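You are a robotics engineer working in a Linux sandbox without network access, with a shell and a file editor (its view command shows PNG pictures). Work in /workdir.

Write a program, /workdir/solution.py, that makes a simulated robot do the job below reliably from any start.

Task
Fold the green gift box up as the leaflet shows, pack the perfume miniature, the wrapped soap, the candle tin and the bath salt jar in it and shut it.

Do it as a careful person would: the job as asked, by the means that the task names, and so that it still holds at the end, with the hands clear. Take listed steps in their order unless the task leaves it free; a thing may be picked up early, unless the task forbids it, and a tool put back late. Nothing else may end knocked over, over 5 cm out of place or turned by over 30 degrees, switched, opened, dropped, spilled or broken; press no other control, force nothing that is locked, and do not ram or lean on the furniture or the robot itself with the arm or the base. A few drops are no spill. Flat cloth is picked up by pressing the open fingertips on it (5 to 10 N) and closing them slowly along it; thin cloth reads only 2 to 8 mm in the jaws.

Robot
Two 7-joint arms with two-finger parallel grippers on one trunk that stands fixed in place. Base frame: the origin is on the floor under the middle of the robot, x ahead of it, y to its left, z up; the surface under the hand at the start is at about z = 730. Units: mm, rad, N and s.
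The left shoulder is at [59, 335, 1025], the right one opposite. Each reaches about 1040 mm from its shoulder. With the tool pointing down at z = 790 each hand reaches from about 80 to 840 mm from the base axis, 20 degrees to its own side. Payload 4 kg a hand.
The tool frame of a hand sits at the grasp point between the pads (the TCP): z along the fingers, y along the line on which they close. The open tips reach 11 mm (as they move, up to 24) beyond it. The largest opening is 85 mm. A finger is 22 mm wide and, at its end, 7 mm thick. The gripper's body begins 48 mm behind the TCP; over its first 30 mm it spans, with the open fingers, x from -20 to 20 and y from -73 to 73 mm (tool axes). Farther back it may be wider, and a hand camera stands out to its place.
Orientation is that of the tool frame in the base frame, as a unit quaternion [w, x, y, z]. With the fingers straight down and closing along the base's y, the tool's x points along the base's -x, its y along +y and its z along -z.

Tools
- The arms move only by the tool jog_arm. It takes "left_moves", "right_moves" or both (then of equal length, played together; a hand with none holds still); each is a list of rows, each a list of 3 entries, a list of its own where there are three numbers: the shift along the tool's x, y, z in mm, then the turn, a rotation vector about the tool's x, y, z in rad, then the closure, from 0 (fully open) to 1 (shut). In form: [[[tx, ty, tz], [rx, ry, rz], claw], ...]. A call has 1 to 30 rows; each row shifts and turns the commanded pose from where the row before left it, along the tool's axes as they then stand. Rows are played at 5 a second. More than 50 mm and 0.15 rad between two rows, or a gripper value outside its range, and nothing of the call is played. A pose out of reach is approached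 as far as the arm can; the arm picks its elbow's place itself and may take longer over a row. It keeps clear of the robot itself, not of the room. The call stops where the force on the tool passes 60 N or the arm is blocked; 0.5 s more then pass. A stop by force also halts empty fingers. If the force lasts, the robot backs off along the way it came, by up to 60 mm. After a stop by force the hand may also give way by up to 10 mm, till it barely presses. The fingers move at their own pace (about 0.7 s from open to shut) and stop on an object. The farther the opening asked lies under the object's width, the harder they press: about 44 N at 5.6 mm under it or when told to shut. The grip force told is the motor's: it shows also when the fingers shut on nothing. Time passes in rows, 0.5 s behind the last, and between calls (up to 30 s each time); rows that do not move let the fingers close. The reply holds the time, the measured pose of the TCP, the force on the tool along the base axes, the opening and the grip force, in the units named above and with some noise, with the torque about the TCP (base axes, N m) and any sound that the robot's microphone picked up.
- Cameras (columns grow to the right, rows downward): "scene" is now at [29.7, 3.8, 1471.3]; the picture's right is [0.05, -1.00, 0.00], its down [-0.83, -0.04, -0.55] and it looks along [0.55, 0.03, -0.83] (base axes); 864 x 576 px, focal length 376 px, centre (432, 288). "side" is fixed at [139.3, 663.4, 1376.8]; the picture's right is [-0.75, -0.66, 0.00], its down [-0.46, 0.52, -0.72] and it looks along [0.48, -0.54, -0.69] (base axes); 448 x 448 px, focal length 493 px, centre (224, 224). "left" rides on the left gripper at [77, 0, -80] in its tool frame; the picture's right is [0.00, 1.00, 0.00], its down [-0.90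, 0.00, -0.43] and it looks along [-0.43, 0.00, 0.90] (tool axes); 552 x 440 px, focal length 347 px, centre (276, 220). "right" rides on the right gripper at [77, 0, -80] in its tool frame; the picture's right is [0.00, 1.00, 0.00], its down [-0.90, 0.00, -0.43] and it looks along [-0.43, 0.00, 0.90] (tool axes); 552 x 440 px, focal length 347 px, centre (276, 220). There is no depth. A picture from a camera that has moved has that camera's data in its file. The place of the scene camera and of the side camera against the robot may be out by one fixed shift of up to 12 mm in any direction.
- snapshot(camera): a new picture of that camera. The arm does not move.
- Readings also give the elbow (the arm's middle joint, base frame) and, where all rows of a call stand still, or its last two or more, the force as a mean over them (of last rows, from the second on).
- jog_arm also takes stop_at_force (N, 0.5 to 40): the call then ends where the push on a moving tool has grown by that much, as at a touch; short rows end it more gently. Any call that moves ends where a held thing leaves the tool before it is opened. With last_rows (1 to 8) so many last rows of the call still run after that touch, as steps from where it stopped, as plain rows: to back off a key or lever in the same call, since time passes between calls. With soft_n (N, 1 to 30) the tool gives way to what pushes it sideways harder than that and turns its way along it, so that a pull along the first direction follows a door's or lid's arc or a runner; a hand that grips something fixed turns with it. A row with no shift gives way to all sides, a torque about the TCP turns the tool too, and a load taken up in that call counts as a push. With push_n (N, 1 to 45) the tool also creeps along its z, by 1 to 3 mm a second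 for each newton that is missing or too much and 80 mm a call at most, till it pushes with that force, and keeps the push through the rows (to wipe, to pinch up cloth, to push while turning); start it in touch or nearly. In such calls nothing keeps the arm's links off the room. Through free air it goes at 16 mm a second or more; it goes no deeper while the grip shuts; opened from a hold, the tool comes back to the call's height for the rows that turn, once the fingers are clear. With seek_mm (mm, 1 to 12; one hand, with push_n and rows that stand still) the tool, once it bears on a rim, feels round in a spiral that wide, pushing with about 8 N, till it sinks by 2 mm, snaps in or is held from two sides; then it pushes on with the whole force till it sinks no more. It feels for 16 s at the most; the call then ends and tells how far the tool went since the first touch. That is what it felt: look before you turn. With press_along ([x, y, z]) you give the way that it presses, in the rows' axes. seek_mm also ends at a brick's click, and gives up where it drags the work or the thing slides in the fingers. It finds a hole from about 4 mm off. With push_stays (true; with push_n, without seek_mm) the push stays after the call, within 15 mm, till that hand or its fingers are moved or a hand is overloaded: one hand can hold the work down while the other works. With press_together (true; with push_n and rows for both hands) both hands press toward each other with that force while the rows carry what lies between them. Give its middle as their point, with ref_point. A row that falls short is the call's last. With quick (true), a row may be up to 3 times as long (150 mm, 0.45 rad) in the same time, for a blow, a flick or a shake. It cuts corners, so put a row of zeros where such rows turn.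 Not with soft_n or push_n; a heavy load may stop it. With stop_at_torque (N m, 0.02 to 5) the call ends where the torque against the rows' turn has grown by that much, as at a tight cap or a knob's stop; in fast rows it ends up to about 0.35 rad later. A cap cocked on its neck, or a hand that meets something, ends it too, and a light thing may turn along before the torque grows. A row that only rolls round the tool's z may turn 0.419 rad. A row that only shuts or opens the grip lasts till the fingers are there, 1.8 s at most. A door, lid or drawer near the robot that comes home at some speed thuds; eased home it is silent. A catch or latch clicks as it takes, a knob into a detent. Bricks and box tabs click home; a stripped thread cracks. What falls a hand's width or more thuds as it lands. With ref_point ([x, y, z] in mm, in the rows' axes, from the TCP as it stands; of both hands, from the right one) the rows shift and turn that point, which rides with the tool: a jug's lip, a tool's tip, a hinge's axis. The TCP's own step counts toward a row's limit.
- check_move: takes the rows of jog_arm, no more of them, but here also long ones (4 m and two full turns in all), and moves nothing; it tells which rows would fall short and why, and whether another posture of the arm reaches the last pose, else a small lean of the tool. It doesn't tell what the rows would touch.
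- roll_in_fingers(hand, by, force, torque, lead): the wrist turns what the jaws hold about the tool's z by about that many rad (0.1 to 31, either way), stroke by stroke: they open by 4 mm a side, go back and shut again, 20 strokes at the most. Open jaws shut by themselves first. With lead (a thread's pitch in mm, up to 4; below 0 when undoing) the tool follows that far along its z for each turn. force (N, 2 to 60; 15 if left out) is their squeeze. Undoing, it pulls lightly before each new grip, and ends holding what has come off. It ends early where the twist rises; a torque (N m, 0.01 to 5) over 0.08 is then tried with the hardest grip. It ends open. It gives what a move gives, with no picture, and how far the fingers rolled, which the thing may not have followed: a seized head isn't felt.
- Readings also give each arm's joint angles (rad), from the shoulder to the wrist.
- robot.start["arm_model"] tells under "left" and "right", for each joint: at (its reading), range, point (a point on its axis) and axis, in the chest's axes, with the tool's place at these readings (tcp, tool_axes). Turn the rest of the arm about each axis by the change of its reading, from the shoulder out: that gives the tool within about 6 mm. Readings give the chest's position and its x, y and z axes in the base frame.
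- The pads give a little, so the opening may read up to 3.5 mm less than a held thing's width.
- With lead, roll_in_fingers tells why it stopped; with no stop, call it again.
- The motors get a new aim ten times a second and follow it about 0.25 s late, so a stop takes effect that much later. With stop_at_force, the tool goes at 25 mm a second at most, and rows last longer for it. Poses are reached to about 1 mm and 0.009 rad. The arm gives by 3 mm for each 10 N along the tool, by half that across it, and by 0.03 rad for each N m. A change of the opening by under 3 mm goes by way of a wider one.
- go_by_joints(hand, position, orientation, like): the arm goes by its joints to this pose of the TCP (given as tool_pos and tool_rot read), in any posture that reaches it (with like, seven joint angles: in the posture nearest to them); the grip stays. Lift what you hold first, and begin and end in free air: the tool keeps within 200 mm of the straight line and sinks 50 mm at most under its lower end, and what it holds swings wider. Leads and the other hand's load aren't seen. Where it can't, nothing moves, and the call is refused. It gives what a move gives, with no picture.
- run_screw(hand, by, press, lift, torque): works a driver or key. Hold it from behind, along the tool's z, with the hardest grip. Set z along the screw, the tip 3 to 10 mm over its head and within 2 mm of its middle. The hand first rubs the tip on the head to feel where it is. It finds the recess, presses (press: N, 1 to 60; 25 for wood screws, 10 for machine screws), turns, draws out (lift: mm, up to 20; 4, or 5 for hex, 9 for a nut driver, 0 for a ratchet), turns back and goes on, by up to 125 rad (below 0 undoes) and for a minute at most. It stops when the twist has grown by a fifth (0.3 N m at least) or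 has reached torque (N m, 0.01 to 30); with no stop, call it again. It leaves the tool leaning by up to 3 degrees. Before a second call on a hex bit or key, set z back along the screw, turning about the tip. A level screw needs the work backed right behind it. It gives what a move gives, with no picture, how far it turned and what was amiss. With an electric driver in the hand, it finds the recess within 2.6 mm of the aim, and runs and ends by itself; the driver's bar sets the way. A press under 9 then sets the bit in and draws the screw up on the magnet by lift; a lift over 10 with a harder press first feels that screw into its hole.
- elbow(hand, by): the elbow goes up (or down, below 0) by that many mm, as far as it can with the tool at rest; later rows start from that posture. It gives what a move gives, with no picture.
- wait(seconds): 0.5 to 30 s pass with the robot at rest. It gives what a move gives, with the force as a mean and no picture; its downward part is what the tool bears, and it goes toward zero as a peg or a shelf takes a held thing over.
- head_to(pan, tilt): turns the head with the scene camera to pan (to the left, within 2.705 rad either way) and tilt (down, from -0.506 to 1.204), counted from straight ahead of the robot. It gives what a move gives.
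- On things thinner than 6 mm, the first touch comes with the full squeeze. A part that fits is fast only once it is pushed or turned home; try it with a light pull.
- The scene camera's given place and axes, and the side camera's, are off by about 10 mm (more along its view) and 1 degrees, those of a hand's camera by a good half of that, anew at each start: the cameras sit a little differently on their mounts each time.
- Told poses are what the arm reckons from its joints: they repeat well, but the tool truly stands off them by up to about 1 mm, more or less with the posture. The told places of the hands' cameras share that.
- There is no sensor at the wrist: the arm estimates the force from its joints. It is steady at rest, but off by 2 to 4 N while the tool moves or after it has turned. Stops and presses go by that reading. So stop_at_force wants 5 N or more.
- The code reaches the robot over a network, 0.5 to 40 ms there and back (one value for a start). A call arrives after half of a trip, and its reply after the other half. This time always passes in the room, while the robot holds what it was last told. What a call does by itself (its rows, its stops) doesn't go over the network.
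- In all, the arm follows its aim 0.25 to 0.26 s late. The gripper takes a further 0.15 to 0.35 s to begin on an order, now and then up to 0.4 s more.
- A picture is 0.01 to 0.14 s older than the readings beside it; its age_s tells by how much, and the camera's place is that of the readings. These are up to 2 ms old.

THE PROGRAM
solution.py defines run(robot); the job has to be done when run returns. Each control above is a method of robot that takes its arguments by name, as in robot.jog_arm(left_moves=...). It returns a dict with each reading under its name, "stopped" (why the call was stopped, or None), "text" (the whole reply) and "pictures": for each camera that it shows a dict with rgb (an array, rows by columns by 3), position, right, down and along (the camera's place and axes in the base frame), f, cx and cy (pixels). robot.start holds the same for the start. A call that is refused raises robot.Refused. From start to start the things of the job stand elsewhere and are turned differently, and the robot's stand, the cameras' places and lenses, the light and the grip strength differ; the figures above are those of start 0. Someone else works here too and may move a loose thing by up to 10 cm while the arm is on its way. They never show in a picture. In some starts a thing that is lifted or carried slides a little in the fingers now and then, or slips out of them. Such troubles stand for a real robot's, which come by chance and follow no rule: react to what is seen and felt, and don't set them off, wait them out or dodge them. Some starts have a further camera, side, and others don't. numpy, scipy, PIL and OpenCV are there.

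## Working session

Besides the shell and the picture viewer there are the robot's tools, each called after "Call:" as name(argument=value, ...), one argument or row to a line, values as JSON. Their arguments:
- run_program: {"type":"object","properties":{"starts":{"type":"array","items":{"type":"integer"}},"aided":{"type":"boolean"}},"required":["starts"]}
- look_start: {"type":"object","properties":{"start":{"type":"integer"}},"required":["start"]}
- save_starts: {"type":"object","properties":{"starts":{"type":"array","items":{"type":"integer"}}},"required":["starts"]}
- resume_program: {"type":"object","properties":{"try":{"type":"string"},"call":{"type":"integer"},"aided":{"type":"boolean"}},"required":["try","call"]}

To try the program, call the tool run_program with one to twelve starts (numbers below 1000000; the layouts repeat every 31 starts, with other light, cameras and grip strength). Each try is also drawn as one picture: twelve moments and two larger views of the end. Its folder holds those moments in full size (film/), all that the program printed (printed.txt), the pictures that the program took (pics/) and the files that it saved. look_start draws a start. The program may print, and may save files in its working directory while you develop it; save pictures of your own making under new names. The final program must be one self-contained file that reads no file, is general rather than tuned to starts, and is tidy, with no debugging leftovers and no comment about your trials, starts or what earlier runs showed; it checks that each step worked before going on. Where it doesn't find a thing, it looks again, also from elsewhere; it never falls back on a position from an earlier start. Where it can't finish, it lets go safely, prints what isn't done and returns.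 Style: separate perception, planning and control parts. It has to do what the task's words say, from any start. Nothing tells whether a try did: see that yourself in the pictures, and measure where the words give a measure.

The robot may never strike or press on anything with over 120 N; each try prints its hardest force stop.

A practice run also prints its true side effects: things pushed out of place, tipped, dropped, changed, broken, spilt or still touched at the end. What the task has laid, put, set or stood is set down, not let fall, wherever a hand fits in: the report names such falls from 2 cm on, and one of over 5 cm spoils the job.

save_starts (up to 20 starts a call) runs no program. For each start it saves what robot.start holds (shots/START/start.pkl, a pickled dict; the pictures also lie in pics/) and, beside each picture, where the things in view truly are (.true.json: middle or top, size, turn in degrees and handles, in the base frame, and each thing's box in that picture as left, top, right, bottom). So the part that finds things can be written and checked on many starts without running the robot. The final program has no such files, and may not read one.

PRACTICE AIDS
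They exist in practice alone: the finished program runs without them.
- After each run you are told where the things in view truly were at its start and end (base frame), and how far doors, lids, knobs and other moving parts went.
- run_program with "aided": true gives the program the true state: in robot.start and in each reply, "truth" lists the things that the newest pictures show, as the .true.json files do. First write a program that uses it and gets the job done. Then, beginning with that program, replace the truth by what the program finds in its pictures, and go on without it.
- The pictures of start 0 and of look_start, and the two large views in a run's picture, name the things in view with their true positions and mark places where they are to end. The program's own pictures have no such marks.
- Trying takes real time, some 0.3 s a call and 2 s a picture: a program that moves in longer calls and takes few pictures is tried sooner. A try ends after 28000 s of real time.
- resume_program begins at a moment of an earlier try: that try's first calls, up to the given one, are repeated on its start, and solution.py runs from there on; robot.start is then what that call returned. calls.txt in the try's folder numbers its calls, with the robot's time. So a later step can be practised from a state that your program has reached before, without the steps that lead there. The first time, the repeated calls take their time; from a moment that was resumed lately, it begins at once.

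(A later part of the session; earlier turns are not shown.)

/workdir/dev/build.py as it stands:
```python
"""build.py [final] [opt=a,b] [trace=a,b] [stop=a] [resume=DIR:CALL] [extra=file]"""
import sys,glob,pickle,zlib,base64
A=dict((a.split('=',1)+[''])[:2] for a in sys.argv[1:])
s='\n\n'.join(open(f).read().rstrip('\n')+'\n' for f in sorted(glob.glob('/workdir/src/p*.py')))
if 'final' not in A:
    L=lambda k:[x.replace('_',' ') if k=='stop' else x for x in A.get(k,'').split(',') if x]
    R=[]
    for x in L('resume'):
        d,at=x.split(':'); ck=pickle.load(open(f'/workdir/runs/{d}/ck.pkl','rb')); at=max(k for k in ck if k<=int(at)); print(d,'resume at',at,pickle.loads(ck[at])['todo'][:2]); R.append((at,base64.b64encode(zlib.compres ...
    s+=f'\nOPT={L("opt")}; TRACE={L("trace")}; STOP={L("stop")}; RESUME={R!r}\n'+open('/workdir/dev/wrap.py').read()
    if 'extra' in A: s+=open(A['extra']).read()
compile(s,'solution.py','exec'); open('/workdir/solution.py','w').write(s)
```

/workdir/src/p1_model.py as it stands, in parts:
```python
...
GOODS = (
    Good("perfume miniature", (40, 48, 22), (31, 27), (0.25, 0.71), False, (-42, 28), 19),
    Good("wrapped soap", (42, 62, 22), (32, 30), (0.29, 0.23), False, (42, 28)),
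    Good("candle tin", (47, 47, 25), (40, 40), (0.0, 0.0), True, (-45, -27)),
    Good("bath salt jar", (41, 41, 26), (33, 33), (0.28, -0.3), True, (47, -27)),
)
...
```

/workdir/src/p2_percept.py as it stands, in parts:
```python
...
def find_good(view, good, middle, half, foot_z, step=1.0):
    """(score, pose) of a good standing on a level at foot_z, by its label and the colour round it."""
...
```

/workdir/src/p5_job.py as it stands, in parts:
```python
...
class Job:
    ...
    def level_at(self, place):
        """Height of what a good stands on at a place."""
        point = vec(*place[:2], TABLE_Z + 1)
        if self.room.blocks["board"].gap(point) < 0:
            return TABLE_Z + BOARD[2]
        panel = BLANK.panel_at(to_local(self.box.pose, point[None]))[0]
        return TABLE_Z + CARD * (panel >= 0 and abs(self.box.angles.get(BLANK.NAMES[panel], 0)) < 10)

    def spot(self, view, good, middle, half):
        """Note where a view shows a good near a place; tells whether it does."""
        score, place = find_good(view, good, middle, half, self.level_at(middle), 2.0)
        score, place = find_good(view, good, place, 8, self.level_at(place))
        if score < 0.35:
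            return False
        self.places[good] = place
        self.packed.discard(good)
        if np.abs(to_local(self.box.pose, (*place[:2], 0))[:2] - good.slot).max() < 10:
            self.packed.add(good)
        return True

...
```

View /workdir/v/m.png

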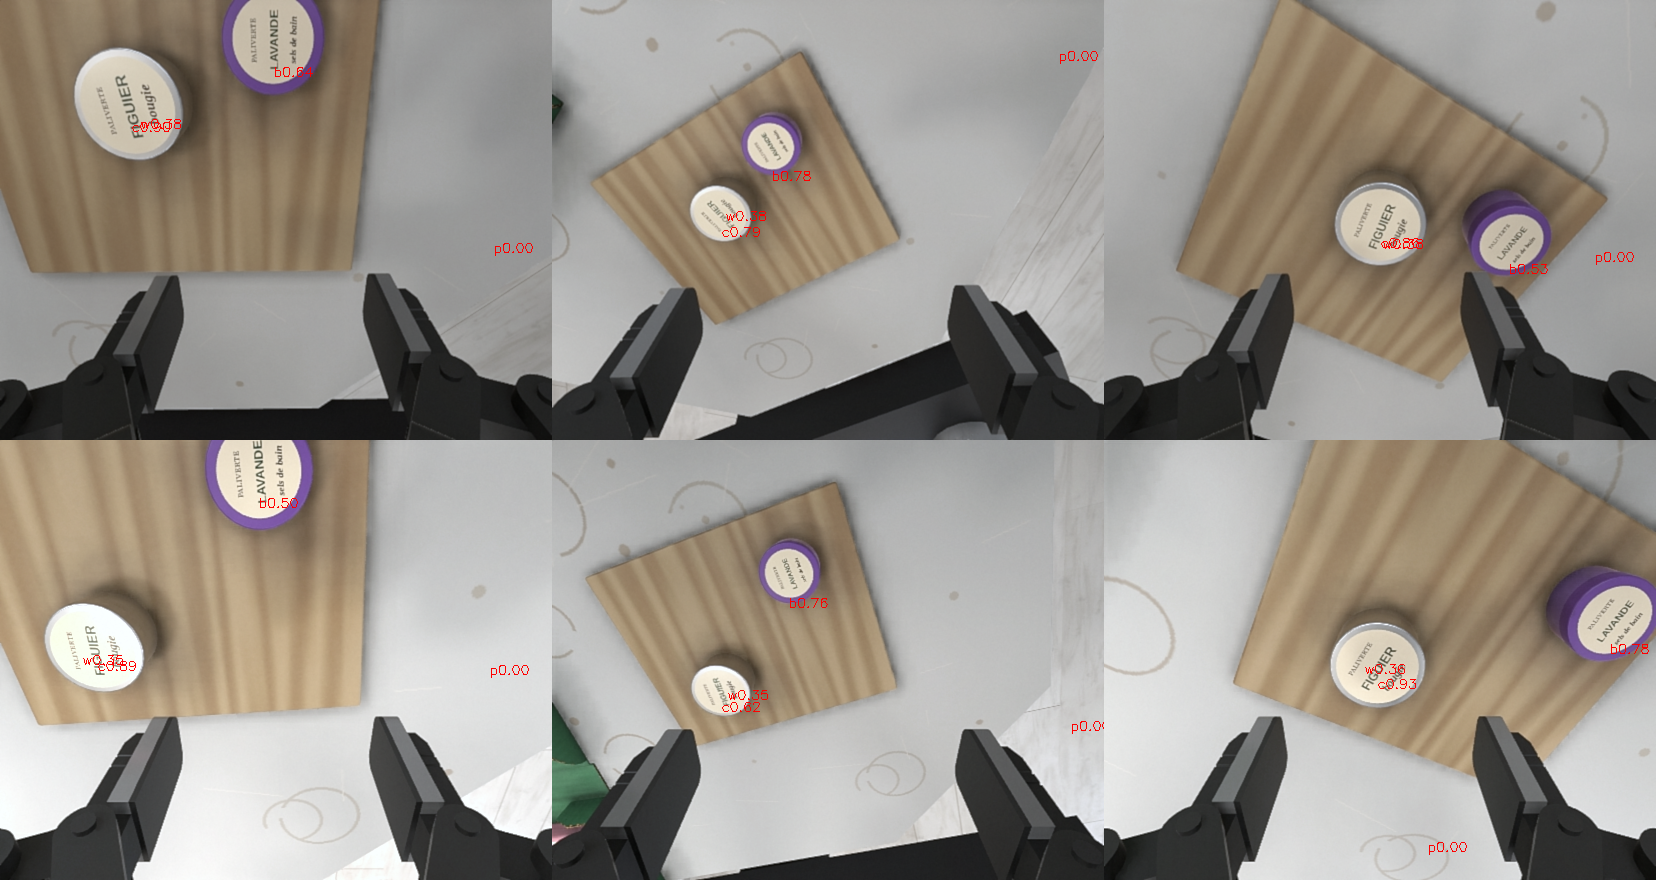

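```bash
cd /workdir && python3 - <<'E'
p='src/p5_job.py'; s=open(p).read()
s=s.replace('''        score, place = find_good(view, good, place, 8, self.level_at(place))
        if score < 0.35:
            return False
''','''        score, place = find_good(view, good, place, 8, self.level_at(place))
        rivals = [find_good(view, rival, place, 8, self.level_at(place), 2.0)[0] for rival in GOODS if rival is not good]
        if score < max(0.35, *rivals):
            return False
''')
open(p,'w').write(s)
E
python3 dev/build.py opt=ck
```

```text
(no output)
```

Call:
run_program(
  starts=[31,46,48,49,50,51,54,56,58,59,60,61],
  aided=true,
)

```text
start 31: the program ran to its end; ended at 645 s after 520 calls; force stops 0; side effects: none; picture: runs/075_start31/film.png
truly, at the start (base frame, mm): green gift box middle [542.0, 140.0, 731.0], turned 79.0 degrees; perfume miniature middle [445.0, -126.0, 749.0], turned 51.0 degrees; green gift box inside top [540.0, 140.0, 733.0], turned 79.0 degrees; wrapped soap middle [498.0, -61.0, 749.0], turned 55.0 degrees; candle tin middle [522.0, -189.0, 750.0], turned 51.0 degrees; bath salt jar middle [576.0, -124.0, 751.0], turned 51.0 degrees; goods board middle [509.0, -124.0, 734.0], turned 51.0 degrees; green gift box back wall middle [448.0, 158.0, 731.0], turned to -0.0 degrees (shut 90.0, open 0.0); green gift box right side middle [564.0, 254.0, 731.0], turned to 0.0 degrees (shut 90.0, open 0.0); green gift box right back ear middle [470.0, 271.0, 731.0], turned to 0.0 degrees (shut 90.0, open 0.0); green gift box lid middle [359.0, 175.0, 731.0], turned to 0.0 degrees (shut 90.0, open 0.0); green gift box front wall middle [636.0, 122.0, 731.0], turned to -0.0 degrees (shut 90.0, open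 0.0); green gift box right lid wing middle [377.0, 280.0, 731.0], turned to 0.0 degrees (shut 90.0, open 0.0); green gift box right front ear middle [659.0, 235.0, 731.0], turned to 0.0 degrees (shut 90.0, open 0.0); green gift box wall top middle [658.0, 118.0, 731.0], turned to -0.0 degrees (shut 90.0, open 0.0); green gift box left side middle [520.0, 26.0, 731.0], turned to 0.0 degrees (shut 90.0, open 0.0)
truly, at the end (base frame, mm): green gift box middle [546.0, 437.0, 731.0], turned 78.0 degrees; perfume miniature middle [501.0, 386.0, 744.0], turned 178.0 degrees; green gift box inside top [544.0, 437.0, 733.0], turned 78.0 degrees; wrapped soap middle [506.0, 480.0, 744.0], turned 173.0 degrees; candle tin middle [557.0, 361.0, 745.0], turned 177.0 degrees; bath salt jar middle [576.0, -124.0, 751.0], turned 51.0 degrees; green gift box left lid wing middle [342.0, 388.0, 746.0], turned to 93.7 degrees (shut 90.0, open 0.0); green gift box lid flap middle [285.0, 493.0, 743.0], turned to 50.2 degrees (shut 90.0, open 0.0); green gift box lid middle [364.0, 476.0, 731.0], turned to 0.0 degrees (shut 90.0, open 0.0); green gift box left back ear middle [460.0, 378.0, 751.0], turned to 95.2 degrees (shut 90.0, open 0.0); green gift box back wall middle [452.0, 457.0, 731.0], turned to -0.0 degrees (shut 90.0, open 0.0); green gift box right lid wing middle [380.0, 565.0, 746.0], turned to 96.2 degrees (shut 90.0, open 0.0); green gift box right back ear middle [488.0, 526.0, 750.0], turned to 85.8 degrees (shut 90.0, open 0.0); green gift box left side middle [525.0, 342.0, 751.0], turned to 89.0 degrees (shut 90.0, open 0.0); green gift box right side middle [566.0, 531.0, 751.0], turned to 90.6 degrees (shut 90.0, open 0.0); green gift box wall top middle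 [618.0, 421.0, 770.0], turned to 88.8 degrees (shut 90.0, open 0.0)
truly, parts that move: green gift box back wall turns from 90 (shut) to 0 (open) degrees: -0 at the start, -0.7 to 3.5 on the way, -0 at the end; green gift box right side turns from 90 (shut) to 0 (open) degrees: 0 at the start, 0 to 160.1 on the way, 90.6 at the end; green gift box right back ear turns from 90 (shut) to 0 (open) degrees: 0 at the start, -77.2 to 161.4 on the way, 85.8 at the end; green gift box lid turns from 90 (shut) to 0 (open) degrees: 0 at the start, -0.2 to 0.2 on the way, 0 at the end; green gift box front wall turns from 90 (shut) to 0 (open) degrees: -0 at the start, -0 to 90.8 on the way, 89.2 at the end; green gift box right lid wing turns from 90 (shut) to 0 (open) degrees: 0 at the start, 0 to 170.7 on the way, 96.2 at the end; green gift box right front ear turns from 90 (shut) to 0 (open) degrees: 0 at the start, -77.2 to 155.7 on the way, 89.5 at the end; green gift box wall top turns from 90 (shut) to 0 (open) degrees: -0 at the start, -0 to 98.3 on the way, 88.8 at the end
Giving up, since the box is not where it was expected. Not done: goods, lid

start 46: the program ran to its end; ended at 621 s after 424 calls; force stops 0; side effects: none; picture: runs/075_start46/film.png
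truly, at the start (base frame, mm): green gift box middle [449.0, 257.0, 731.0], turned -65.0 degrees; perfume miniature middle [653.0, -153.0, 749.0], turned -90.0 degrees; green gift box inside top [451.0, 257.0, 733.0], turned -65.0 degrees; wrapped soap middle [654.0, -237.0, 749.0], turned -86.0 degrees; candle tin middle [553.0, -154.0, 750.0], turned -90.0 degrees; bath salt jar middle [554.0, -238.0, 751.0], turned -90.0 degrees; green gift box right side middle [498.0, 152.0, 731.0], turned to 0.0 degrees (shut 90.0, open 0.0); green gift box right back ear middle [584.0, 193.0, 731.0], turned to 0.0 degrees (shut 90.0, open 0.0); green gift box back wall middle [536.0, 297.0, 731.0], turned to -0.0 degrees (shut 90.0, open 0.0); green gift box right front ear middle [411.0, 111.0, 731.0], turned to 0.0 degrees (shut 90.0, open 0.0); goods board middle [605.0, -196.0, 734.0], turned -90.0 degrees; green gift box front wall middle [362.0, 216.0, 731.0], turned to -0.0 degrees (shut 90.0, open 0.0); green gift box wall top middle [342.0, 207.0, 731.0], turned to -0.0 degrees (shut 90.0, open 0.0); green gift box right lid wing middle [665.0, 241.0, 731.0], turned to 0.0 degrees (shut 90.0, open 0.0); green gift box lid middle [618.0, 336.0, 731.0], turned to 0.0 degrees (shut 90.0, open 0.0); green gift box inner wall middle [322.0, 197.0, 731.0], turned to 0.0 degrees (shut 90.0, open 0.0)
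truly, at the end (base frame, mm): green gift box middle [465.0, 72.0, 731.0], turned -3.0 degrees; perfume miniature middle [431.0, 99.0, 744.0], turned -92.0 degrees; green gift box inside top [465.0, 73.0, 733.0], turned -3.0 degrees; wrapped soap middle [508.0, 98.0, 744.0], turned -93.0 degrees; candle tin middle [417.0, 45.0, 745.0], turned -2.0 degrees; bath salt jar middle [507.0, 38.0, 746.0], turned -3.0 degrees; green gift box left back ear middle [394.0, 149.0, 750.0], turned to 90.3 degrees (shut 90.0, open 0.0); green gift box back wall middle [469.0, 149.0, 751.0], turned to 87.0 degrees (shut 90.0, open 0.0); green gift box left lid wing middle [375.0, 82.0, 752.0], turned to 97.6 degrees (shut 90.0, open 0.0); green gift box left side middle [368.0, 77.0, 751.0], turned to 90.3 degrees (shut 90.0, open 0.0); green gift box right back ear middle [543.0, 140.0, 750.0], turned to 90.4 degrees (shut 90.0, open 0.0); green gift box lid middle [465.0, 79.0, 766.0], turned to 95.5 degrees (shut 90.0, open 0.0); goods board middle [605.0, -196.0, 734.0], turned -90.0 degrees
truly, parts that move: green gift box right side turns from 90 (shut) to 0 (open) degrees: 0 at the start, 0 to 160.1 on the way, 90.4 at the end; green gift box right back ear turns from 90 (shut) to 0 (open) degrees: 0 at the start, -77 to 164.1 on the way, 90.4 at the end; green gift box back wall turns from 90 (shut) to 0 (open) degrees: -0 at the start, -0.2 to 91.3 on the way, 87 at the end; green gift box right front ear turns from 90 (shut) to 0 (open) degrees: 0 at the start, -77 to 157.1 on the way, 89.5 at the end; green gift box front wall turns from 90 (shut) to 0 (open) degrees: -0 at the start, -0 to 90.8 on the way, 89.3 at the end; green gift box wall top turns from 90 (shut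) to 0 (open) degrees: -0 at the start, -0 to 98.4 on the way, 89 at the end; green gift box right lid wing turns from 90 (shut) to 0 (open) degrees: 0 at the start, 0 to 172 on the way, 97.5 at the end; green gift box lid turns from 90 (shut) to 0 (open) degrees: 0 at the start, -0.3 to 95.5 on the way, 95.5 at the end

start 48: the program ran to its end; ended at 608 s after 416 calls; force stops 0; side effects: none; picture: runs/075_start48/film.png
truly, at the start (base frame, mm): green gift box middle [625.0, 83.0, 731.0], turned -148.0 degrees; perfume miniature middle [418.0, -177.0, 749.0], turned 159.0 degrees; green gift box inside top [626.0, 81.0, 733.0], turned -148.0 degrees; wrapped soap middle [340.0, -147.0, 749.0], turned 163.0 degrees; candle tin middle [454.0, -84.0, 750.0], turned 159.0 degrees; bath salt jar middle [376.0, -54.0, 751.0], turned 159.0 degrees; green gift box right front ear middle [476.0, 102.0, 731.0], turned to 0.0 degrees (shut 90.0, open 0.0); green gift box inner wall middle [550.0, 201.0, 731.0], turned to 0.0 degrees (shut 90.0, open 0.0); green gift box wall top middle [562.0, 182.0, 731.0], turned to -0.0 degrees (shut 90.0, open 0.0); green gift box front wall middle [574.0, 163.0, 731.0], turned to -0.0 degrees (shut 90.0, open 0.0); green gift box right side middle [527.0, 21.0, 731.0], turned to 0.0 degrees (shut 90.0, open 0.0); goods board middle [396.0, -117.0, 734.0], turned 159.0 degrees; green gift box right lid wing middle [637.0, -134.0, 731.0], turned to 0.0 degrees (shut 90.0, open 0.0); green gift box right back ear middle [579.0, -59.0, 731.0], turned to 0.0 degrees (shut 90.0, open 0.0); green gift box left front ear middle [671.0, 226.0, 731.0], turned to 0.0 degrees (shut 90.0, open 0.0); green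 gift box back wall middle [676.0, 2.0, 731.0], turned to -0.0 degrees (shut 90.0, open 0.0)
truly, at the end (base frame, mm): green gift box middle [622.0, -21.0, 731.0], turned 13.0 degrees; perfume miniature middle [586.0, -3.0, 744.0], turned -77.0 degrees; green gift box inside top [622.0, -20.0, 733.0], turned 13.0 degrees; wrapped soap middle [656.0, 14.0, 744.0], turned -77.0 degrees; candle tin middle [585.0, -59.0, 745.0], turned -98.0 degrees; bath salt jar middle [673.0, -39.0, 746.0], turned -99.0 degrees; goods board middle [396.0, -117.0, 734.0], turned 159.0 degrees; green gift box left front ear middle [568.0, -109.0, 750.0], turned to 89.5 degrees (shut 90.0, open 0.0)
truly, parts that move: green gift box right front ear turns from 90 (shut) to 0 (open) degrees: 0 at the start, -76.4 to 159.4 on the way, 89.5 at the end; green gift box inner wall turns from 90 (shut) to 0 (open) degrees: 0 at the start, 0 to 108.9 on the way, 90.1 at the end; green gift box wall top turns from 90 (shut) to 0 (open) degrees: -0 at the start, -0 to 99 on the way, 88.9 at the end; green gift box front wall turns from 90 (shut) to 0 (open) degrees: -0 at the start, -0 to 90.8 on the way, 89.2 at the end; green gift box right side turns from 90 (shut) to 0 (open) degrees: 0 at the start, 0 to 159.9 on the way, 91.7 at the end; green gift box right lid wing turns from 90 (shut) to 0 (open) degrees: 0 at the start, 0 to 172 on the way, 97.7 at the end; green gift box right back ear turns from 90 (shut) to 0 (open) degrees: 0 at the start, -76.3 to 160.1 on the way, 89.3 at the end; green gift box left front ear turns from 90 (shut) to 0 (open) degrees: 0 at the start, -78.6 to 156.7 on the way, 89.5 at the end

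start 49: the program ran to its end; ended at 602 s after 422 calls; force stops 0; side effects: none; picture: runs/075_start49/film.png
truly, at the start (base frame, mm): green gift box middle [613.0, 75.0, 731.0], turned -128.0 degrees; perfume miniature middle [312.0, -265.0, 749.0], turned 37.0 degrees; green gift box inside top [615.0, 74.0, 733.0], turned -128.0 degrees; wrapped soap middle [379.0, -215.0, 749.0], turned 41.0 degrees; candle tin middle [371.0, -346.0, 750.0], turned 37.0 degrees; bath salt jar middle [439.0, -295.0, 751.0], turned 37.0 degrees; green gift box front wall middle [537.0, 133.0, 731.0], turned to -0.0 degrees (shut 90.0, open 0.0); green gift box wall top middle [520.0, 147.0, 731.0], turned to -0.0 degrees (shut 90.0, open 0.0); green gift box right front ear middle [466.0, 42.0, 731.0], turned to 0.0 degrees (shut 90.0, open 0.0); green gift box inner wall middle [502.0, 160.0, 731.0], turned to 0.0 degrees (shut 90.0, open 0.0); green gift box right side middle [543.0, -17.0, 731.0], turned to 0.0 degrees (shut 90.0, open 0.0); green gift box left front ear middle [607.0, 225.0, 731.0], turned to 0.0 degrees (shut 90.0, open 0.0); green gift box back wall middle [689.0, 16.0, 731.0], turned to -0.0 degrees (shut 90.0, open 0.0); green gift box left side middle [684.0, 166.0, 731.0], turned to 0.0 degrees (shut 90.0, open 0.0); green gift box right back ear middle [618.0, -75.0, 731.0], turned to 0.0 degrees (shut 90.0, open 0.0); goods board middle [374.0, -279.0, 734.0], turned 37.0 degrees
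truly, at the end (base frame, mm): green gift box middle [551.0, -68.0, 731.0], turned 5.0 degrees; perfume miniature middle [498.0, -45.0, 744.0], turned 96.0 degrees; green gift box inside top [551.0, -66.0, 733.0], turned 5.0 degrees; wrapped soap middle [590.0, -36.0, 744.0], turned 96.0 degrees; candle tin middle [509.0, -102.0, 745.0], turned 132.0 degrees; bath salt jar middle [599.0, -91.0, 746.0], turned 132.0 degrees; goods board middle [374.0, -279.0, 734.0], turned 37.0 degrees; green gift box left front ear middle [486.0, -148.0, 750.0], turned to 89.5 degrees (shut 90.0, open 0.0); green gift box wall top middle [558.0, -141.0, 769.0], turned to 91.1 degrees (shut 90.0, open 0.0); green gift box front wall middle [559.0, -144.0, 751.0], turned to 89.3 degrees (shut 90.0, open 0.0); green gift box inner wall middle [558.0, -138.0, 751.0], turned to 89.6 degrees (shut 90.0, open 0.0); green gift box left side middle [456.0, -77.0, 751.0], turned to 90.7 degrees (shut 90.0, open 0.0); green gift box lid flap middle [558.0, -133.0, 748.0], turned to 81.5 degrees (shut 90.0, open 0.0); green gift box left lid wing middle [461.0, -71.0, 752.0], turned to 95.4 degrees (shut 90.0, open 0.0)
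truly, parts that move: green gift box front wall turns from 90 (shut) to 0 (open) degrees: -0 at the start, -0 to 90.8 on the way, 89.3 at the end; green gift box wall top turns from 90 (shut) to 0 (open) degrees: -0 at the start, -0 to 98.4 on the way, 91.1 at the end; green gift box right front ear turns from 90 (shut) to 0 (open) degrees: 0 at the start, -75.9 to 152.3 on the way, 89.5 at the end; green gift box inner wall turns from 90 (shut) to 0 (open) degrees: 0 at the start, 0 to 106.2 on the way, 89.6 at the end; green gift box right side turns from 90 (shut) to 0 (open) degrees: 0 at the start, 0 to 159.7 on the way, 90.6 at the end; green gift box left front ear turns from 90 (shut) to 0 (open) degrees: 0 at the start, -78.7 to 153.3 on the way, 89.5 at the end; green gift box back wall turns from 90 (shut) to 0 (open) degrees: -0 at the start, -0.2 to 91.3 on the way, 86.9 at the end; green gift box left side turns from 90 (shut) to 0 (open) degrees: 0 at the start, 0 to 160.6 on the way, 90.7 at the end

start 50: the program ran to its end; ended at 623 s after 419 calls; force stops 0; side effects: none; picture: runs/075_start50/film.png
truly, at the start (base frame, mm): green gift box middle [603.0, 121.0, 731.0], turned -31.0 degrees; perfume miniature middle [339.0, -154.0, 749.0], turned -21.0 degrees; green gift box inside top [604.0, 123.0, 733.0], turned -31.0 degrees; wrapped soap middle [417.0, -184.0, 749.0], turned -17.0 degrees; candle tin middle [303.0, -247.0, 750.0], turned -21.0 degrees; bath salt jar middle [381.0, -277.0, 751.0], turned -21.0 degrees; green gift box front wall middle [554.0, 40.0, 731.0], turned to -0.0 degrees (shut 90.0, open 0.0); green gift box wall top middle [542.0, 20.0, 731.0], turned to -0.0 degrees (shut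 90.0, open 0.0); green gift box left front ear middle [455.0, 99.0, 731.0], turned to 0.0 degrees (shut 90.0, open 0.0); green gift box left side middle [505.0, 182.0, 731.0], turned to 0.0 degrees (shut 90.0, open 0.0); green gift box inner wall middle [530.0, 2.0, 731.0], turned to 0.0 degrees (shut 90.0, open 0.0); green gift box back wall middle [653.0, 203.0, 731.0], turned to -0.0 degrees (shut 90.0, open 0.0); green gift box left back ear middle [554.0, 262.0, 731.0], turned to 0.0 degrees (shut 90.0, open 0.0); green gift box right front ear middle [652.0, -21.0, 731.0], turned to 0.0 degrees (shut 90.0, open 0.0); green gift box right side middle [702.0, 61.0, 731.0], turned to 0.0 degrees (shut 90.0, open 0.0); goods board middle [360.0, -214.0, 734.0], turned -21.0 degrees
truly, at the end (base frame, mm): green gift box middle [580.0, 21.0, 731.0], turned 1.0 degrees; perfume miniature middle [529.0, 46.0, 744.0], turned 91.0 degrees; green gift box inside top [580.0, 23.0, 733.0], turned 1.0 degrees; wrapped soap middle [623.0, 50.0, 744.0], turned 91.0 degrees; bath salt jar middle [626.0, -6.0, 746.0], turned -129.0 degrees; goods board middle [360.0, -214.0, 734.0], turned -21.0 degrees; green gift box left back ear middle [505.0, 94.0, 750.0], turned to 89.4 degrees (shut 90.0, open 0.0)
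truly, parts that move: green gift box front wall turns from 90 (shut) to 0 (open) degrees: -0 at the start, -0 to 90.8 on the way, 89.2 at the end; green gift box wall top turns from 90 (shut) to 0 (open) degrees: -0 at the start, -0 to 99 on the way, 88.7 at the end; green gift box left front ear turns from 90 (shut) to 0 (open) degrees: 0 at the start, -78.6 to 156 on the way, 89.5 at the end; green gift box left side turns from 90 (shut) to 0 (open) degrees: 0 at the start, 0 to 160.6 on the way, 91.8 at the end; green gift box inner wall turns from 90 (shut) to 0 (open) degrees: 0 at the start, 0 to 108.8 on the way, 90.5 at the end; green gift box back wall turns from 90 (shut) to 0 (open) degrees: -0 at the start, -0.2 to 90.8 on the way, 86.9 at the end; green gift box left back ear turns from 90 (shut) to 0 (open) degrees: 0 at the start, -78.6 to 159.7 on the way, 89.4 at the end; green gift box right front ear turns from 90 (shut) to 0 (open) degrees: 0 at the start, -78 to 158.2 on the way, 89.5 at the end

start 51: the program ran to its end; ended at 946 s after 559 calls; force stops 0; side effects: none; picture: runs/075_start51/film.png
truly, at the start (base frame, mm): green gift box middle [616.0, 8.0, 731.0], turned -25.0 degrees; perfume miniature middle [549.0, -251.0, 749.0], turned -100.0 degrees; green gift box inside top [616.0, 9.0, 733.0], turned -25.0 degrees; wrapped soap middle [535.0, -334.0, 749.0], turned -96.0 degrees; candle tin middle [451.0, -234.0, 750.0], turned -100.0 degrees; bath salt jar middle [437.0, -317.0, 751.0], turned -100.0 degrees; green gift box left front ear middle [470.0, -31.0, 731.0], turned to 0.0 degrees (shut 90.0, open 0.0); green gift box left side middle [511.0, 56.0, 731.0], turned to 0.0 degrees (shut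 90.0, open 0.0); green gift box front wall middle [575.0, -79.0, 731.0], turned to -0.0 degrees (shut 90.0, open 0.0); green gift box wall top middle [566.0, -99.0, 731.0], turned to -0.0 degrees (shut 90.0, open 0.0); green gift box inner wall middle [556.0, -119.0, 731.0], turned to 0.0 degrees (shut 90.0, open 0.0); green gift box left back ear middle [551.0, 142.0, 731.0], turned to 0.0 degrees (shut 90.0, open 0.0); goods board middle [495.0, -284.0, 734.0], turned -100.0 degrees; green gift box back wall middle [656.0, 94.0, 731.0], turned to -0.0 degrees (shut 90.0, open 0.0); green gift box left lid wing middle [599.0, 224.0, 731.0], turned to 0.0 degrees (shut 90.0, open 0.0); green gift box right front ear middle [679.0, -129.0, 731.0], turned to 0.0 degrees (shut 90.0, open 0.0)
truly, at the end (base frame, mm): green gift box middle [567.0, 41.0, 732.0], turned -4.0 degrees; perfume miniature middle [525.0, -82.0, 750.0], turned 177.0 degrees; green gift box inside top [567.0, 42.0, 733.0], turned -4.0 degrees; wrapped soap middle [535.0, -334.0, 749.0], turned -96.0 degrees; candle tin middle [451.0, -234.0, 750.0], turned -100.0 degrees; bath salt jar middle [437.0, -317.0, 751.0], turned -100.0 degrees; goods board middle [495.0, -284.0, 734.0], turned -100.0 degrees; green gift box left lid wing middle [489.0, 235.0, 746.0], turned to 97.4 degrees (shut 90.0, open 0.0); green gift box lid flap middle [584.0, 307.0, 743.0], turned to 50.5 degrees (shut 90.0, open 0.0); green gift box lid middle [579.0, 227.0, 731.0], turned to 0.0 degrees (shut 90.0, open 0.0); green gift box left back ear middle [498.0, 118.0, 750.0], turned to 92.5 degrees (shut 90.0, open 0.0); green gift box back wall middle [573.0, 136.0, 731.0], turned to -0.0 degrees (shut 90.0,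 open 0.0)
truly, parts that move: green gift box left front ear turns from 90 (shut) to 0 (open) degrees: 0 at the start, -75.5 to 157 on the way, 89.5 at the end; green gift box left side turns from 90 (shut) to 0 (open) degrees: 0 at the start, 0 to 159.6 on the way, 91.1 at the end; green gift box front wall turns from 90 (shut) to 0 (open) degrees: -0 at the start, -0 to 90.8 on the way, 89.2 at the end; green gift box wall top turns from 90 (shut) to 0 (open) degrees: -0 at the start, -0 to 98.9 on the way, 89.4 at the end; green gift box inner wall turns from 90 (shut) to 0 (open) degrees: 0 at the start, 0 to 108.4 on the way, 89.6 at the end; green gift box left back ear turns from 90 (shut) to 0 (open) degrees: 0 at the start, -75.5 to 161.2 on the way, 92.5 at the end; green gift box back wall turns from 90 (shut) to 0 (open) degrees: -0 at the start, -0.2 to 0.6 on the way, -0 at the end; green gift box left lid wing turns from 90 (shut) to 0 (open) degrees: 0 at the start, 0 to 172 on the way, 97.4 at the end
Giving up, since the perfume miniature cannot be found. Not done: goods, lid

start 54: the program ran to its end; ended at 666 s after 435 calls; force stops 0; side effects: none; picture: runs/075_start54/film.png
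truly, at the start (base frame, mm): green gift box middle [401.0, 235.0, 731.0], turned 4.0 degrees; perfume miniature middle [513.0, -111.0, 749.0], turned -78.0 degrees; green gift box inside top [401.0, 236.0, 733.0], turned 4.0 degrees; wrapped soap middle [531.0, -193.0, 749.0], turned -74.0 degrees; candle tin middle [416.0, -132.0, 750.0], turned -78.0 degrees; bath salt jar middle [433.0, -214.0, 751.0], turned -78.0 degrees; goods board middle [475.0, -162.0, 734.0], turned -78.0 degrees; green gift box right front ear middle [524.0, 147.0, 731.0], turned to 0.0 degrees (shut 90.0, open 0.0); green gift box right side middle [517.0, 243.0, 731.0], turned to 0.0 degrees (shut 90.0, open 0.0); green gift box front wall middle [409.0, 139.0, 731.0], turned to -0.0 degrees (shut 90.0, open 0.0); green gift box wall top middle [410.0, 117.0, 731.0], turned to -0.0 degrees (shut 90.0, open 0.0); green gift box inner wall middle [412.0, 95.0, 731.0], turned to 0.0 degrees (shut 90.0, open 0.0); green gift box right back ear middle [509.0, 338.0, 731.0], turned to 0.0 degrees (shut 90.0, open 0.0); green gift box back wall middle [394.0, 330.0, 731.0], turned to -0.0 degrees (shut 90.0, open 0.0); green gift box left front ear middle [294.0, 130.0, 731.0], turned to 0.0 degrees (shut 90.0, open 0.0); green gift box left side middle [286.0, 226.0, 731.0], turned to 0.0 degrees (shut 90.0, open 0.0)
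truly, at the end (base frame, mm): green gift box middle [518.0, 192.0, 731.0], turned 6.0 degrees; perfume miniature middle [464.0, 215.0, 744.0], turned 96.0 degrees; green gift box inside top [518.0, 194.0, 733.0], turned 6.0 degrees; wrapped soap middle [557.0, 221.0, 744.0], turned 97.0 degrees; candle tin middle [477.0, 159.0, 745.0], turned 17.0 degrees; bath salt jar middle [568.0, 170.0, 746.0], turned 17.0 degrees; green gift box left back ear middle [436.0, 258.0, 750.0], turned to 90.7 degrees (shut 90.0, open 0.0); green gift box back wall middle [510.0, 269.0, 751.0], turned to 87.0 degrees (shut 90.0, open 0.0); green gift box left lid wing middle [428.0, 188.0, 752.0], turned to 96.6 degrees (shut 90.0, open 0.0); green gift box left side middle [422.0, 183.0, 751.0], turned to 90.0 degrees (shut 90.0, open 0.0); green gift box lid middle [517.0, 199.0, 766.0], turned to 95.4 degrees (shut 90.0, open 0.0); green gift box right back ear middle [585.0, 272.0, 750.0], turned to 91.0 degrees (shut 90.0, open 0.0); goods board middle [475.0, -162.0, 734.0], turned -78.0 degrees; green gift box left front ear middle [453.0, 112.0, 750.0], turned to 89.5 degrees (shut 90.0, open 0.0); green gift box wall top middle [525.0, 119.0, 770.0], turned to 89.2 degrees (shut 90.0, open 0.0); green gift box right lid wing middle [608.0, 206.0, 752.0], turned to 95.0 degrees (shut 90.0, open 0.0)
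truly, parts that move: green gift box right front ear turns from 90 (shut) to 0 (open) degrees: 0 at the start, -78.6 to 154.8 on the way, 89.5 at the end; green gift box right side turns from 90 (shut) to 0 (open) degrees: 0 at the start, 0 to 160.5 on the way, 90.7 at the end; green gift box front wall turns from 90 (shut) to 0 (open) degrees: -0 at the start, -0 to 90.8 on the way, 89.3 at the end; green gift box wall top turns from 90 (shut) to 0 (open) degrees: -0 at the start, -0 to 98.5 on the way, 89.2 at the end; green gift box inner wall turns from 90 (shut) to 0 (open) degrees: 0 at the start, 0 to 109.2 on the way, 91.5 at the end; green gift box right back ear turns from 90 (shut) to 0 (open) degrees: 0 at the start, -78.5 to 164.7 on the way, 91 at the end; green gift box back wall turns from 90 (shut) to 0 (open) degrees: -0 at the start, -0.2 to 91 on the way, 87 at the end; green gift box left front ear turns from 90 (shut) to 0 (open) degrees: 0 at the start, -77 to 157.9 on the way, 89.5 at the end

start 56: the program ran to its end; ended at 645 s after 437 calls; force stops 1, the hardest at 60 N; side effects: none; picture: runs/075_start56/film.png
truly, at the start (base frame, mm): green gift box middle [523.0, 9.0, 731.0], turned -81.0 degrees; perfume miniature middle [374.0, -317.0, 749.0], turned 110.0 degrees; green gift box inside top [525.0, 9.0, 733.0], turned -81.0 degrees; wrapped soap middle [346.0, -238.0, 749.0], turned 114.0 degrees; candle tin middle [468.0, -283.0, 750.0], turned 110.0 degrees; bath salt jar middle [440.0, -204.0, 751.0], turned 110.0 degrees; green gift box left side middle [505.0, 123.0, 731.0], turned to 0.0 degrees (shut 90.0, open 0.0); green gift box left back ear middle [599.0, 138.0, 731.0], turned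 to 0.0 degrees (shut 90.0, open 0.0); green gift box back wall middle [618.0, 24.0, 731.0], turned to -0.0 degrees (shut 90.0, open 0.0); green gift box left front ear middle [409.0, 108.0, 731.0], turned to 0.0 degrees (shut 90.0, open 0.0); green gift box front wall middle [428.0, -6.0, 731.0], turned to -0.0 degrees (shut 90.0, open 0.0); green gift box wall top middle [406.0, -9.0, 731.0], turned to -0.0 degrees (shut 90.0, open 0.0); green gift box left lid wing middle [693.0, 144.0, 731.0], turned to 0.0 degrees (shut 90.0, open 0.0); green gift box lid middle [707.0, 38.0, 731.0], turned to 0.0 degrees (shut 90.0, open 0.0); green gift box inner wall middle [385.0, -13.0, 731.0], turned to 0.0 degrees (shut 90.0, open 0.0); green gift box right side middle [541.0, -105.0, 731.0], turned to 0.0 degrees (shut 90.0, open 0.0)
truly, at the end (base frame, mm): green gift box middle [603.0, -93.0, 731.0], turned 12.0 degrees; perfume miniature middle [547.0, -79.0, 744.0], turned 104.0 degrees; green gift box inside top [603.0, -91.0, 733.0], turned 12.0 degrees; wrapped soap middle [636.0, -57.0, 744.0], turned -77.0 degrees; candle tin middle [567.0, -131.0, 745.0], turned -178.0 degrees; bath salt jar middle [657.0, -111.0, 746.0], turned -149.0 degrees; goods board middle [405.0, -261.0, 734.0], turned 110.0 degrees; green gift box left front ear middle [547.0, -180.0, 750.0], turned to 89.5 degrees (shut 90.0, open 0.0); green gift box left side middle [509.0, -113.0, 751.0], turned to 90.0 degrees (shut 90.0, open 0.0); green gift box left lid wing middle [514.0, -107.0, 752.0], turned to 94.7 degrees (shut 90.0, open 0.0); green gift box wall top middle [619.0, -165.0, 770.0], turned to 88.6 degrees (shut 90.0, open 0.0); green gift box front wall middle [619.0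, -168.0, 751.0], turned to 89.2 degrees (shut 90.0, open 0.0); green gift box inner wall middle [618.0, -161.0, 751.0], turned to 90.4 degrees (shut 90.0, open 0.0); green gift box lid flap middle [617.0, -157.0, 748.0], turned to 83.6 degrees (shut 90.0, open 0.0)
truly, parts that move: green gift box left side turns from 90 (shut) to 0 (open) degrees: 0 at the start, 0 to 160.1 on the way, 90 at the end; green gift box left back ear turns from 90 (shut) to 0 (open) degrees: 0 at the start, -77.1 to 163.6 on the way, 89.3 at the end; green gift box back wall turns from 90 (shut) to 0 (open) degrees: -0 at the start, -0.2 to 90.9 on the way, 86.9 at the end; green gift box left front ear turns from 90 (shut) to 0 (open) degrees: 0 at the start, -77.1 to 153.7 on the way, 89.5 at the end; green gift box front wall turns from 90 (shut) to 0 (open) degrees: -0 at the start, -0 to 91 on the way, 89.2 at the end; green gift box wall top turns from 90 (shut) to 0 (open) degrees: -0 at the start, -0 to 98.4 on the way, 88.6 at the end; green gift box left lid wing turns from 90 (shut) to 0 (open) degrees: 0 at the start, 0 to 167.9 on the way, 94.7 at the end; green gift box lid turns from 90 (shut) to 0 (open) degrees: 0 at the start, -0.3 to 95.7 on the way, 95.7 at the end

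start 58: the program ran to its end; ended at 633 s after 457 calls; force stops 0; side effects: none; picture: runs/075_start58/film.png
truly, at the start (base frame, mm): green gift box middle [458.0, 185.0, 731.0], turned -18.0 degrees; perfume miniature middle [523.0, -67.0, 749.0], turned -116.0 degrees; green gift box inside top [459.0, 187.0, 733.0], turned -18.0 degrees; wrapped soap middle [486.0, -142.0, 749.0], turned -112.0 degrees; candle tin middle [432.0, -24.0, 750.0], turned -116.0 degrees; bath salt jar middle [396.0, -99.0, 751.0], turned -116.0 degrees; green gift box back wall middle [488.0, 277.0, 731.0], turned to -0.0 degrees (shut 90.0, open 0.0); green gift box lid middle [516.0, 363.0, 731.0], turned to 0.0 degrees (shut 90.0, open 0.0); green gift box left back ear middle [378.0, 311.0, 731.0], turned to 0.0 degrees (shut 90.0, open 0.0); green gift box right back ear middle [597.0, 240.0, 731.0], turned to 0.0 degrees (shut 90.0, open 0.0); green gift box left side middle [348.0, 221.0, 731.0], turned to 0.0 degrees (shut 90.0, open 0.0); green gift box right side middle [568.0, 150.0, 731.0], turned to 0.0 degrees (shut 90.0, open 0.0); green gift box left lid wing middle [415.0, 398.0, 731.0], turned to 0.0 degrees (shut 90.0, open 0.0); green gift box right lid wing middle [617.0, 332.0, 731.0], turned to 0.0 degrees (shut 90.0, open 0.0); green gift box front wall middle [429.0, 94.0, 731.0], turned to -0.0 degrees (shut 90.0, open 0.0); goods board middle [461.0, -84.0, 734.0], turned -116.0 degrees
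truly, at the end (base frame, mm): green gift box middle [548.0, 198.0, 731.0], turned 4.0 degrees; perfume miniature middle [515.0, 221.0, 744.0], turned -86.0 degrees; green gift box inside top [548.0, 199.0, 733.0], turned 4.0 degrees; wrapped soap middle [589.0, 229.0, 744.0], turned -86.0 degrees; candle tin middle [507.0, 167.0, 745.0], turned 143.0 degrees; bath salt jar middle [598.0, 177.0, 746.0], turned 158.0 degrees; green gift box left back ear middle [469.0, 266.0, 750.0], turned to 89.3 degrees (shut 90.0, open 0.0); green gift box left lid wing middle [457.0, 196.0, 752.0], turned to 95.2 degrees (shut 90.0, open 0.0); green gift box left side middle [453.0, 191.0, 751.0], turned to 91.6 degrees (shut 90.0, open 0.0); green gift box back wall middle [543.0, 275.0, 751.0], turned to 86.9 degrees (shut 90.0, open 0.0); green gift box lid middle [548.0, 205.0, 766.0], turned to 95.7 degrees (shut 90.0, open 0.0); green gift box right back ear middle [618.0, 276.0, 750.0], turned to 89.2 degrees (shut 90.0, open 0.0); green gift box left front ear middle [481.0, 119.0, 750.0], turned to 89.5 degrees (shut 90.0, open 0.0); green gift box wall top middle [553.0, 124.0, 770.0], turned to 88.1 degrees (shut 90.0, open 0.0); green gift box lid flap middle [553.0, 133.0, 748.0], turned to 83.7 degrees (shut 90.0, open 0.0); green gift box inner wall middle [553.0, 128.0, 751.0], turned to 90.8 degrees (shut 90.0, open 0.0)
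truly, parts that move: green gift box back wall turns from 90 (shut) to 0 (open) degrees: -0 at the start, -0.2 to 90.9 on the way, 86.9 at the end; green gift box lid turns from 90 (shut) to 0 (open) degrees: 0 at the start, -0.1 to 95.7 on the way, 95.7 at the end; green gift box left back ear turns from 90 (shut) to 0 (open) degrees: 0 at the start, -78.4 to 161.9 on the way, 89.3 at the end; green gift box right back ear turns from 90 (shut) to 0 (open) degrees: 0 at the start, -78.8 to 164.7 on the way, 89.2 at the end; green gift box left side turns from 90 (shut) to 0 (open) degrees: 0 at the start, 0 to 160.5 on the way, 91.6 at the end; green gift box right side turns from 90 (shut) to 0 (open) degrees: 0 at the start, 0 to 160.6 on the way, 89.9 at the end; green gift box left lid wing turns from 90 (shut) to 0 (open) degrees: 0 at the start, 0 to 169.1 on the way, 95.2 at the end; green gift box right lid wing turns from 90 (shut) to 0 (open) degrees: 0 at the start, 0 to 168.4 on the way, 94.8 at the end

start 59: the program ran to its end; ended at 584 s after 405 calls; force stops 0; side effects: none; picture: runs/075_start59/film.png
truly, at the start (base frame, mm): green gift box middle [552.0, 28.0, 732.0], turned -107.0 degrees; perfume miniature middle [419.0, -134.0, 749.0], turned -86.0 degrees; green gift box inside top [553.0, 27.0, 733.0], turned -107.0 degrees; wrapped soap middle [425.0, -217.0, 749.0], turned -82.0 degrees; candle tin middle [319.0, -141.0, 750.0], turned -86.0 degrees; bath salt jar middle [325.0, -225.0, 751.0], turned -86.0 degrees; green gift box left front ear middle [494.0, 167.0, 732.0], turned to -0.0 degrees (shut 90.0, open 0.0); green gift box left side middle [586.0, 138.0, 732.0], turned to -0.0 degrees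 (shut 90.0, open 0.0); green gift box front wall middle [460.0, 56.0, 732.0], turned to -0.0 degrees (shut 90.0, open 0.0); green gift box wall top middle [439.0, 63.0, 732.0], turned to 0.0 degrees (shut 90.0, open 0.0); green gift box inner wall middle [418.0, 70.0, 732.0], turned to 0.0 degrees (shut 90.0, open 0.0); green gift box left back ear middle [677.0, 109.0, 732.0], turned to 0.0 degrees (shut 90.0, open 0.0); green gift box back wall middle [643.0, -1.0, 732.0], turned to 0.0 degrees (shut 90.0, open 0.0); green gift box right front ear middle [425.0, -53.0, 732.0], turned to -0.0 degrees (shut 90.0, open 0.0); green gift box right side middle [517.0, -83.0, 732.0], turned to -0.0 degrees (shut 90.0, open 0.0); gift box leaflet middle [784.0, -309.0, 863.0], turned -131.0 degrees
truly, at the end (base frame, mm): green gift box middle [590.0, -54.0, 731.0], turned 13.0 degrees; perfume miniature middle [554.0, -38.0, 744.0], turned -76.0 degrees; green gift box inside top [589.0, -53.0, 733.0], turned 13.0 degrees; wrapped soap middle [623.0, -20.0, 744.0], turned 103.0 degrees; candle tin middle [550.0, -92.0, 745.0], turned -163.0 degrees; bath salt jar middle [640.0, -68.0, 746.0], turned -162.0 degrees; goods board middle [374.0, -179.0, 734.0], turned -86.0 degrees; green gift box left front ear middle [536.0, -143.0, 750.0], turned to 89.5 degrees (shut 90.0, open 0.0); green gift box left side middle [496.0, -77.0, 751.0], turned to 90.6 degrees (shut 90.0, open 0.0); green gift box left lid wing middle [501.0, -70.0, 752.0], turned to 96.7 degrees (shut 90.0, open 0.0); green gift box wall top middle [607.0, -126.0, 770.0], turned to 89.6 degrees (shut 90.0, open 0.0)
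truly, parts that move: green gift box left front ear turns from 90 (shut) to 0 (open) degrees: -0 at the start, -77.5 to 158.5 on the way, 89.5 at the end; green gift box left side turns from 90 (shut) to 0 (open) degrees: -0 at the start, -0 to 160.2 on the way, 90.6 at the end; green gift box front wall turns from 90 (shut) to 0 (open) degrees: -0 at the start, -0 to 90.8 on the way, 89.2 at the end; green gift box wall top turns from 90 (shut) to 0 (open) degrees: 0 at the start, 0 to 98.2 on the way, 89.6 at the end; green gift box inner wall turns from 90 (shut) to 0 (open) degrees: 0 at the start, 0 to 108.1 on the way, 89.3 at the end; green gift box left back ear turns from 90 (shut) to 0 (open) degrees: 0 at the start, -77.4 to 166.3 on the way, 89.3 at the end; green gift box back wall turns from 90 (shut) to 0 (open) degrees: 0 at the start, -0.4 to 90.9 on the way, 86.9 at the end; green gift box right front ear turns from 90 (shut) to 0 (open) degrees: -0 at the start, -78.1 to 154.1 on the way, 89.5 at the end

start 60: the program ran to its end; ended at 612 s after 435 calls; force stops 0; side effects: none; picture: runs/075_start60/film.png
truly, at the start (base frame, mm): green gift box middle [501.0, 196.0, 731.0], turned -57.0 degrees; perfume miniature middle [398.0, -169.0, 749.0], turned 84.0 degrees; green gift box inside top [503.0, 197.0, 733.0], turned -57.0 degrees; wrapped soap middle [407.0, -86.0, 749.0], turned 88.0 degrees; candle tin middle [497.0, -180.0, 750.0], turned 84.0 degrees; bath salt jar middle [506.0, -96.0, 751.0], turned 84.0 degrees; green gift box back wall middle [582.0, 248.0, 731.0], turned to -0.0 degrees (shut 90.0, open 0.0); green gift box left side middle [439.0, 293.0, 731.0], turned to 0.0 degrees (shut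 90.0, open 0.0); green gift box front wall middle [421.0, 144.0, 731.0], turned to -0.0 degrees (shut 90.0, open 0.0); green gift box wall top middle [402.0, 132.0, 731.0], turned to -0.0 degrees (shut 90.0, open 0.0); green gift box left back ear middle [519.0, 345.0, 731.0], turned to 0.0 degrees (shut 90.0, open 0.0); green gift box right side middle [564.0, 99.0, 731.0], turned to 0.0 degrees (shut 90.0, open 0.0); goods board middle [450.0, -133.0, 734.0], turned 84.0 degrees; green gift box left front ear middle [358.0, 241.0, 731.0], turned to 0.0 degrees (shut 90.0, open 0.0); green gift box inner wall middle [384.0, 120.0, 731.0], turned to 0.0 degrees (shut 90.0, open 0.0); green gift box right back ear middle [644.0, 151.0, 731.0], turned to 0.0 degrees (shut 90.0, open 0.0)
truly, at the end (base frame, mm): green gift box middle [604.0, 76.0, 731.0], turned 5.0 degrees; perfume miniature middle [550.0, 99.0, 744.0], turned 95.0 degrees; green gift box inside top [604.0, 78.0, 733.0], turned 5.0 degrees; wrapped soap middle [644.0, 106.0, 744.0], turned 95.0 degrees; candle tin middle [561.0, 44.0, 745.0], turned 178.0 degrees; bath salt jar middle [653.0, 55.0, 746.0], turned -1.0 degrees; goods board middle [450.0, -133.0, 734.0], turned 84.0 degrees; green gift box left back ear middle [524.0, 144.0, 750.0], turned to 89.3 degrees (shut 90.0, open 0.0); green gift box back wall middle [598.0, 154.0, 751.0], turned to 86.9 degrees (shut 90.0, open 0.0); green gift box left lid wing middle [513.0, 74.0, 752.0], turned to 95.0 degrees (shut 90.0, open 0.0); green gift box left side middle [508.0, 69.0, 751.0], turned to 89.9 degrees (shut 90.0, open 0.0)
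truly, parts that move: green gift box back wall turns from 90 (shut) to 0 (open) degrees: -0 at the start, -0.3 to 90.9 on the way, 86.9 at the end; green gift box left side turns from 90 (shut) to 0 (open) degrees: 0 at the start, 0 to 159.6 on the way, 89.9 at the end; green gift box front wall turns from 90 (shut) to 0 (open) degrees: -0 at the start, -0 to 90.8 on the way, 89.2 at the end; green gift box wall top turns from 90 (shut) to 0 (open) degrees: -0 at the start, -0 to 98.7 on the way, 88.7 at the end; green gift box left back ear turns from 90 (shut) to 0 (open) degrees: 0 at the start, -75.5 to 163.9 on the way, 89.3 at the end; green gift box right side turns from 90 (shut) to 0 (open) degrees: 0 at the start, 0 to 160.1 on the way, 91.3 at the end; green gift box left front ear turns from 90 (shut) to 0 (open) degrees: 0 at the start, -75.5 to 153.5 on the way, 89.5 at the end; green gift box inner wall turns from 90 (shut) to 0 (open) degrees: 0 at the start, 0 to 108.3 on the way, 90.2 at the end

start 61: the program ran to its end; ended at 600 s after 409 calls; force stops 0; side effects: none; picture: runs/075_start61/film.png
truly, at the start (base frame, mm): green gift box middle [513.0, 194.0, 731.0], turned -35.0 degrees; perfume miniature middle [362.0, -188.0, 749.0], turned 105.0 degrees; green gift box inside top [514.0, 195.0, 733.0], turned -35.0 degrees; wrapped soap middle [340.0, -107.0, 749.0], turned 109.0 degrees; candle tin middle [458.0, -162.0, 750.0], turned 105.0 degrees; bath salt jar middle [436.0, -81.0, 751.0], turned 105.0 degrees; goods board middle [397.0, -135.0, 734.0], turned 105.0 degrees; green gift box left side middle [419.0, 261.0, 731.0], turned to 0.0 degrees (shut 90.0, open 0.0); green gift box back wall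 middle [569.0, 272.0, 731.0], turned to -0.0 degrees (shut 90.0, open 0.0); green gift box front wall middle [458.0, 116.0, 731.0], turned to -0.0 degrees (shut 90.0, open 0.0); green gift box left back ear middle [474.0, 338.0, 731.0], turned to 0.0 degrees (shut 90.0, open 0.0); green gift box wall top middle [445.0, 98.0, 731.0], turned to -0.0 degrees (shut 90.0, open 0.0); green gift box left front ear middle [363.0, 182.0, 731.0], turned to 0.0 degrees (shut 90.0, open 0.0); green gift box right side middle [608.0, 127.0, 731.0], turned to 0.0 degrees (shut 90.0, open 0.0); green gift box inner wall middle [432.0, 80.0, 731.0], turned to 0.0 degrees (shut 90.0, open 0.0); green gift box right back ear middle [662.0, 204.0, 731.0], turned to 0.0 degrees (shut 90.0, open 0.0)
truly, at the end (base frame, mm): green gift box middle [596.0, 12.0, 731.0], turned 16.0 degrees; perfume miniature middle [557.0, 30.0, 744.0], turned -73.0 degrees; green gift box inside top [596.0, 14.0, 733.0], turned 16.0 degrees; wrapped soap middle [629.0, 51.0, 744.0], turned -73.0 degrees; candle tin middle [561.0, -25.0, 745.0], turned 17.0 degrees; bath salt jar middle [650.0, 0.0, 746.0], turned 29.0 degrees; goods board middle [397.0, -135.0, 734.0], turned 105.0 degrees; green gift box left back ear middle [504.0, 62.0, 750.0], turned to 89.3 degrees (shut 90.0, open 0.0)
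truly, parts that move: green gift box left side turns from 90 (shut) to 0 (open) degrees: 0 at the start, 0 to 160.2 on the way, 90.6 at the end; green gift box back wall turns from 90 (shut) to 0 (open) degrees: -0 at the start, -0.3 to 90.8 on the way, 86.9 at the end; green gift box front wall turns from 90 (shut) to 0 (open) degrees: -0 at the start, -0 to 90.8 on the way, 89.2 at the end; green gift box left back ear turns from 90 (shut) to 0 (open) degrees: 0 at the start, -77.5 to 162.3 on the way, 89.3 at the end; green gift box wall top turns from 90 (shut) to 0 (open) degrees: -0 at the start, -0 to 98.3 on the way, 88.8 at the end; green gift box left front ear turns from 90 (shut) to 0 (open) degrees: 0 at the start, -77.5 to 156.6 on the way, 89.5 at the end; green gift box right side turns from 90 (shut) to 0 (open) degrees: 0 at the start, 0 to 160.4 on the way, 90.6 at the end; green gift box inner wall turns from 90 (shut) to 0 (open) degrees: 0 at the start, 0 to 108.8 on the way, 90.2 at the end
```

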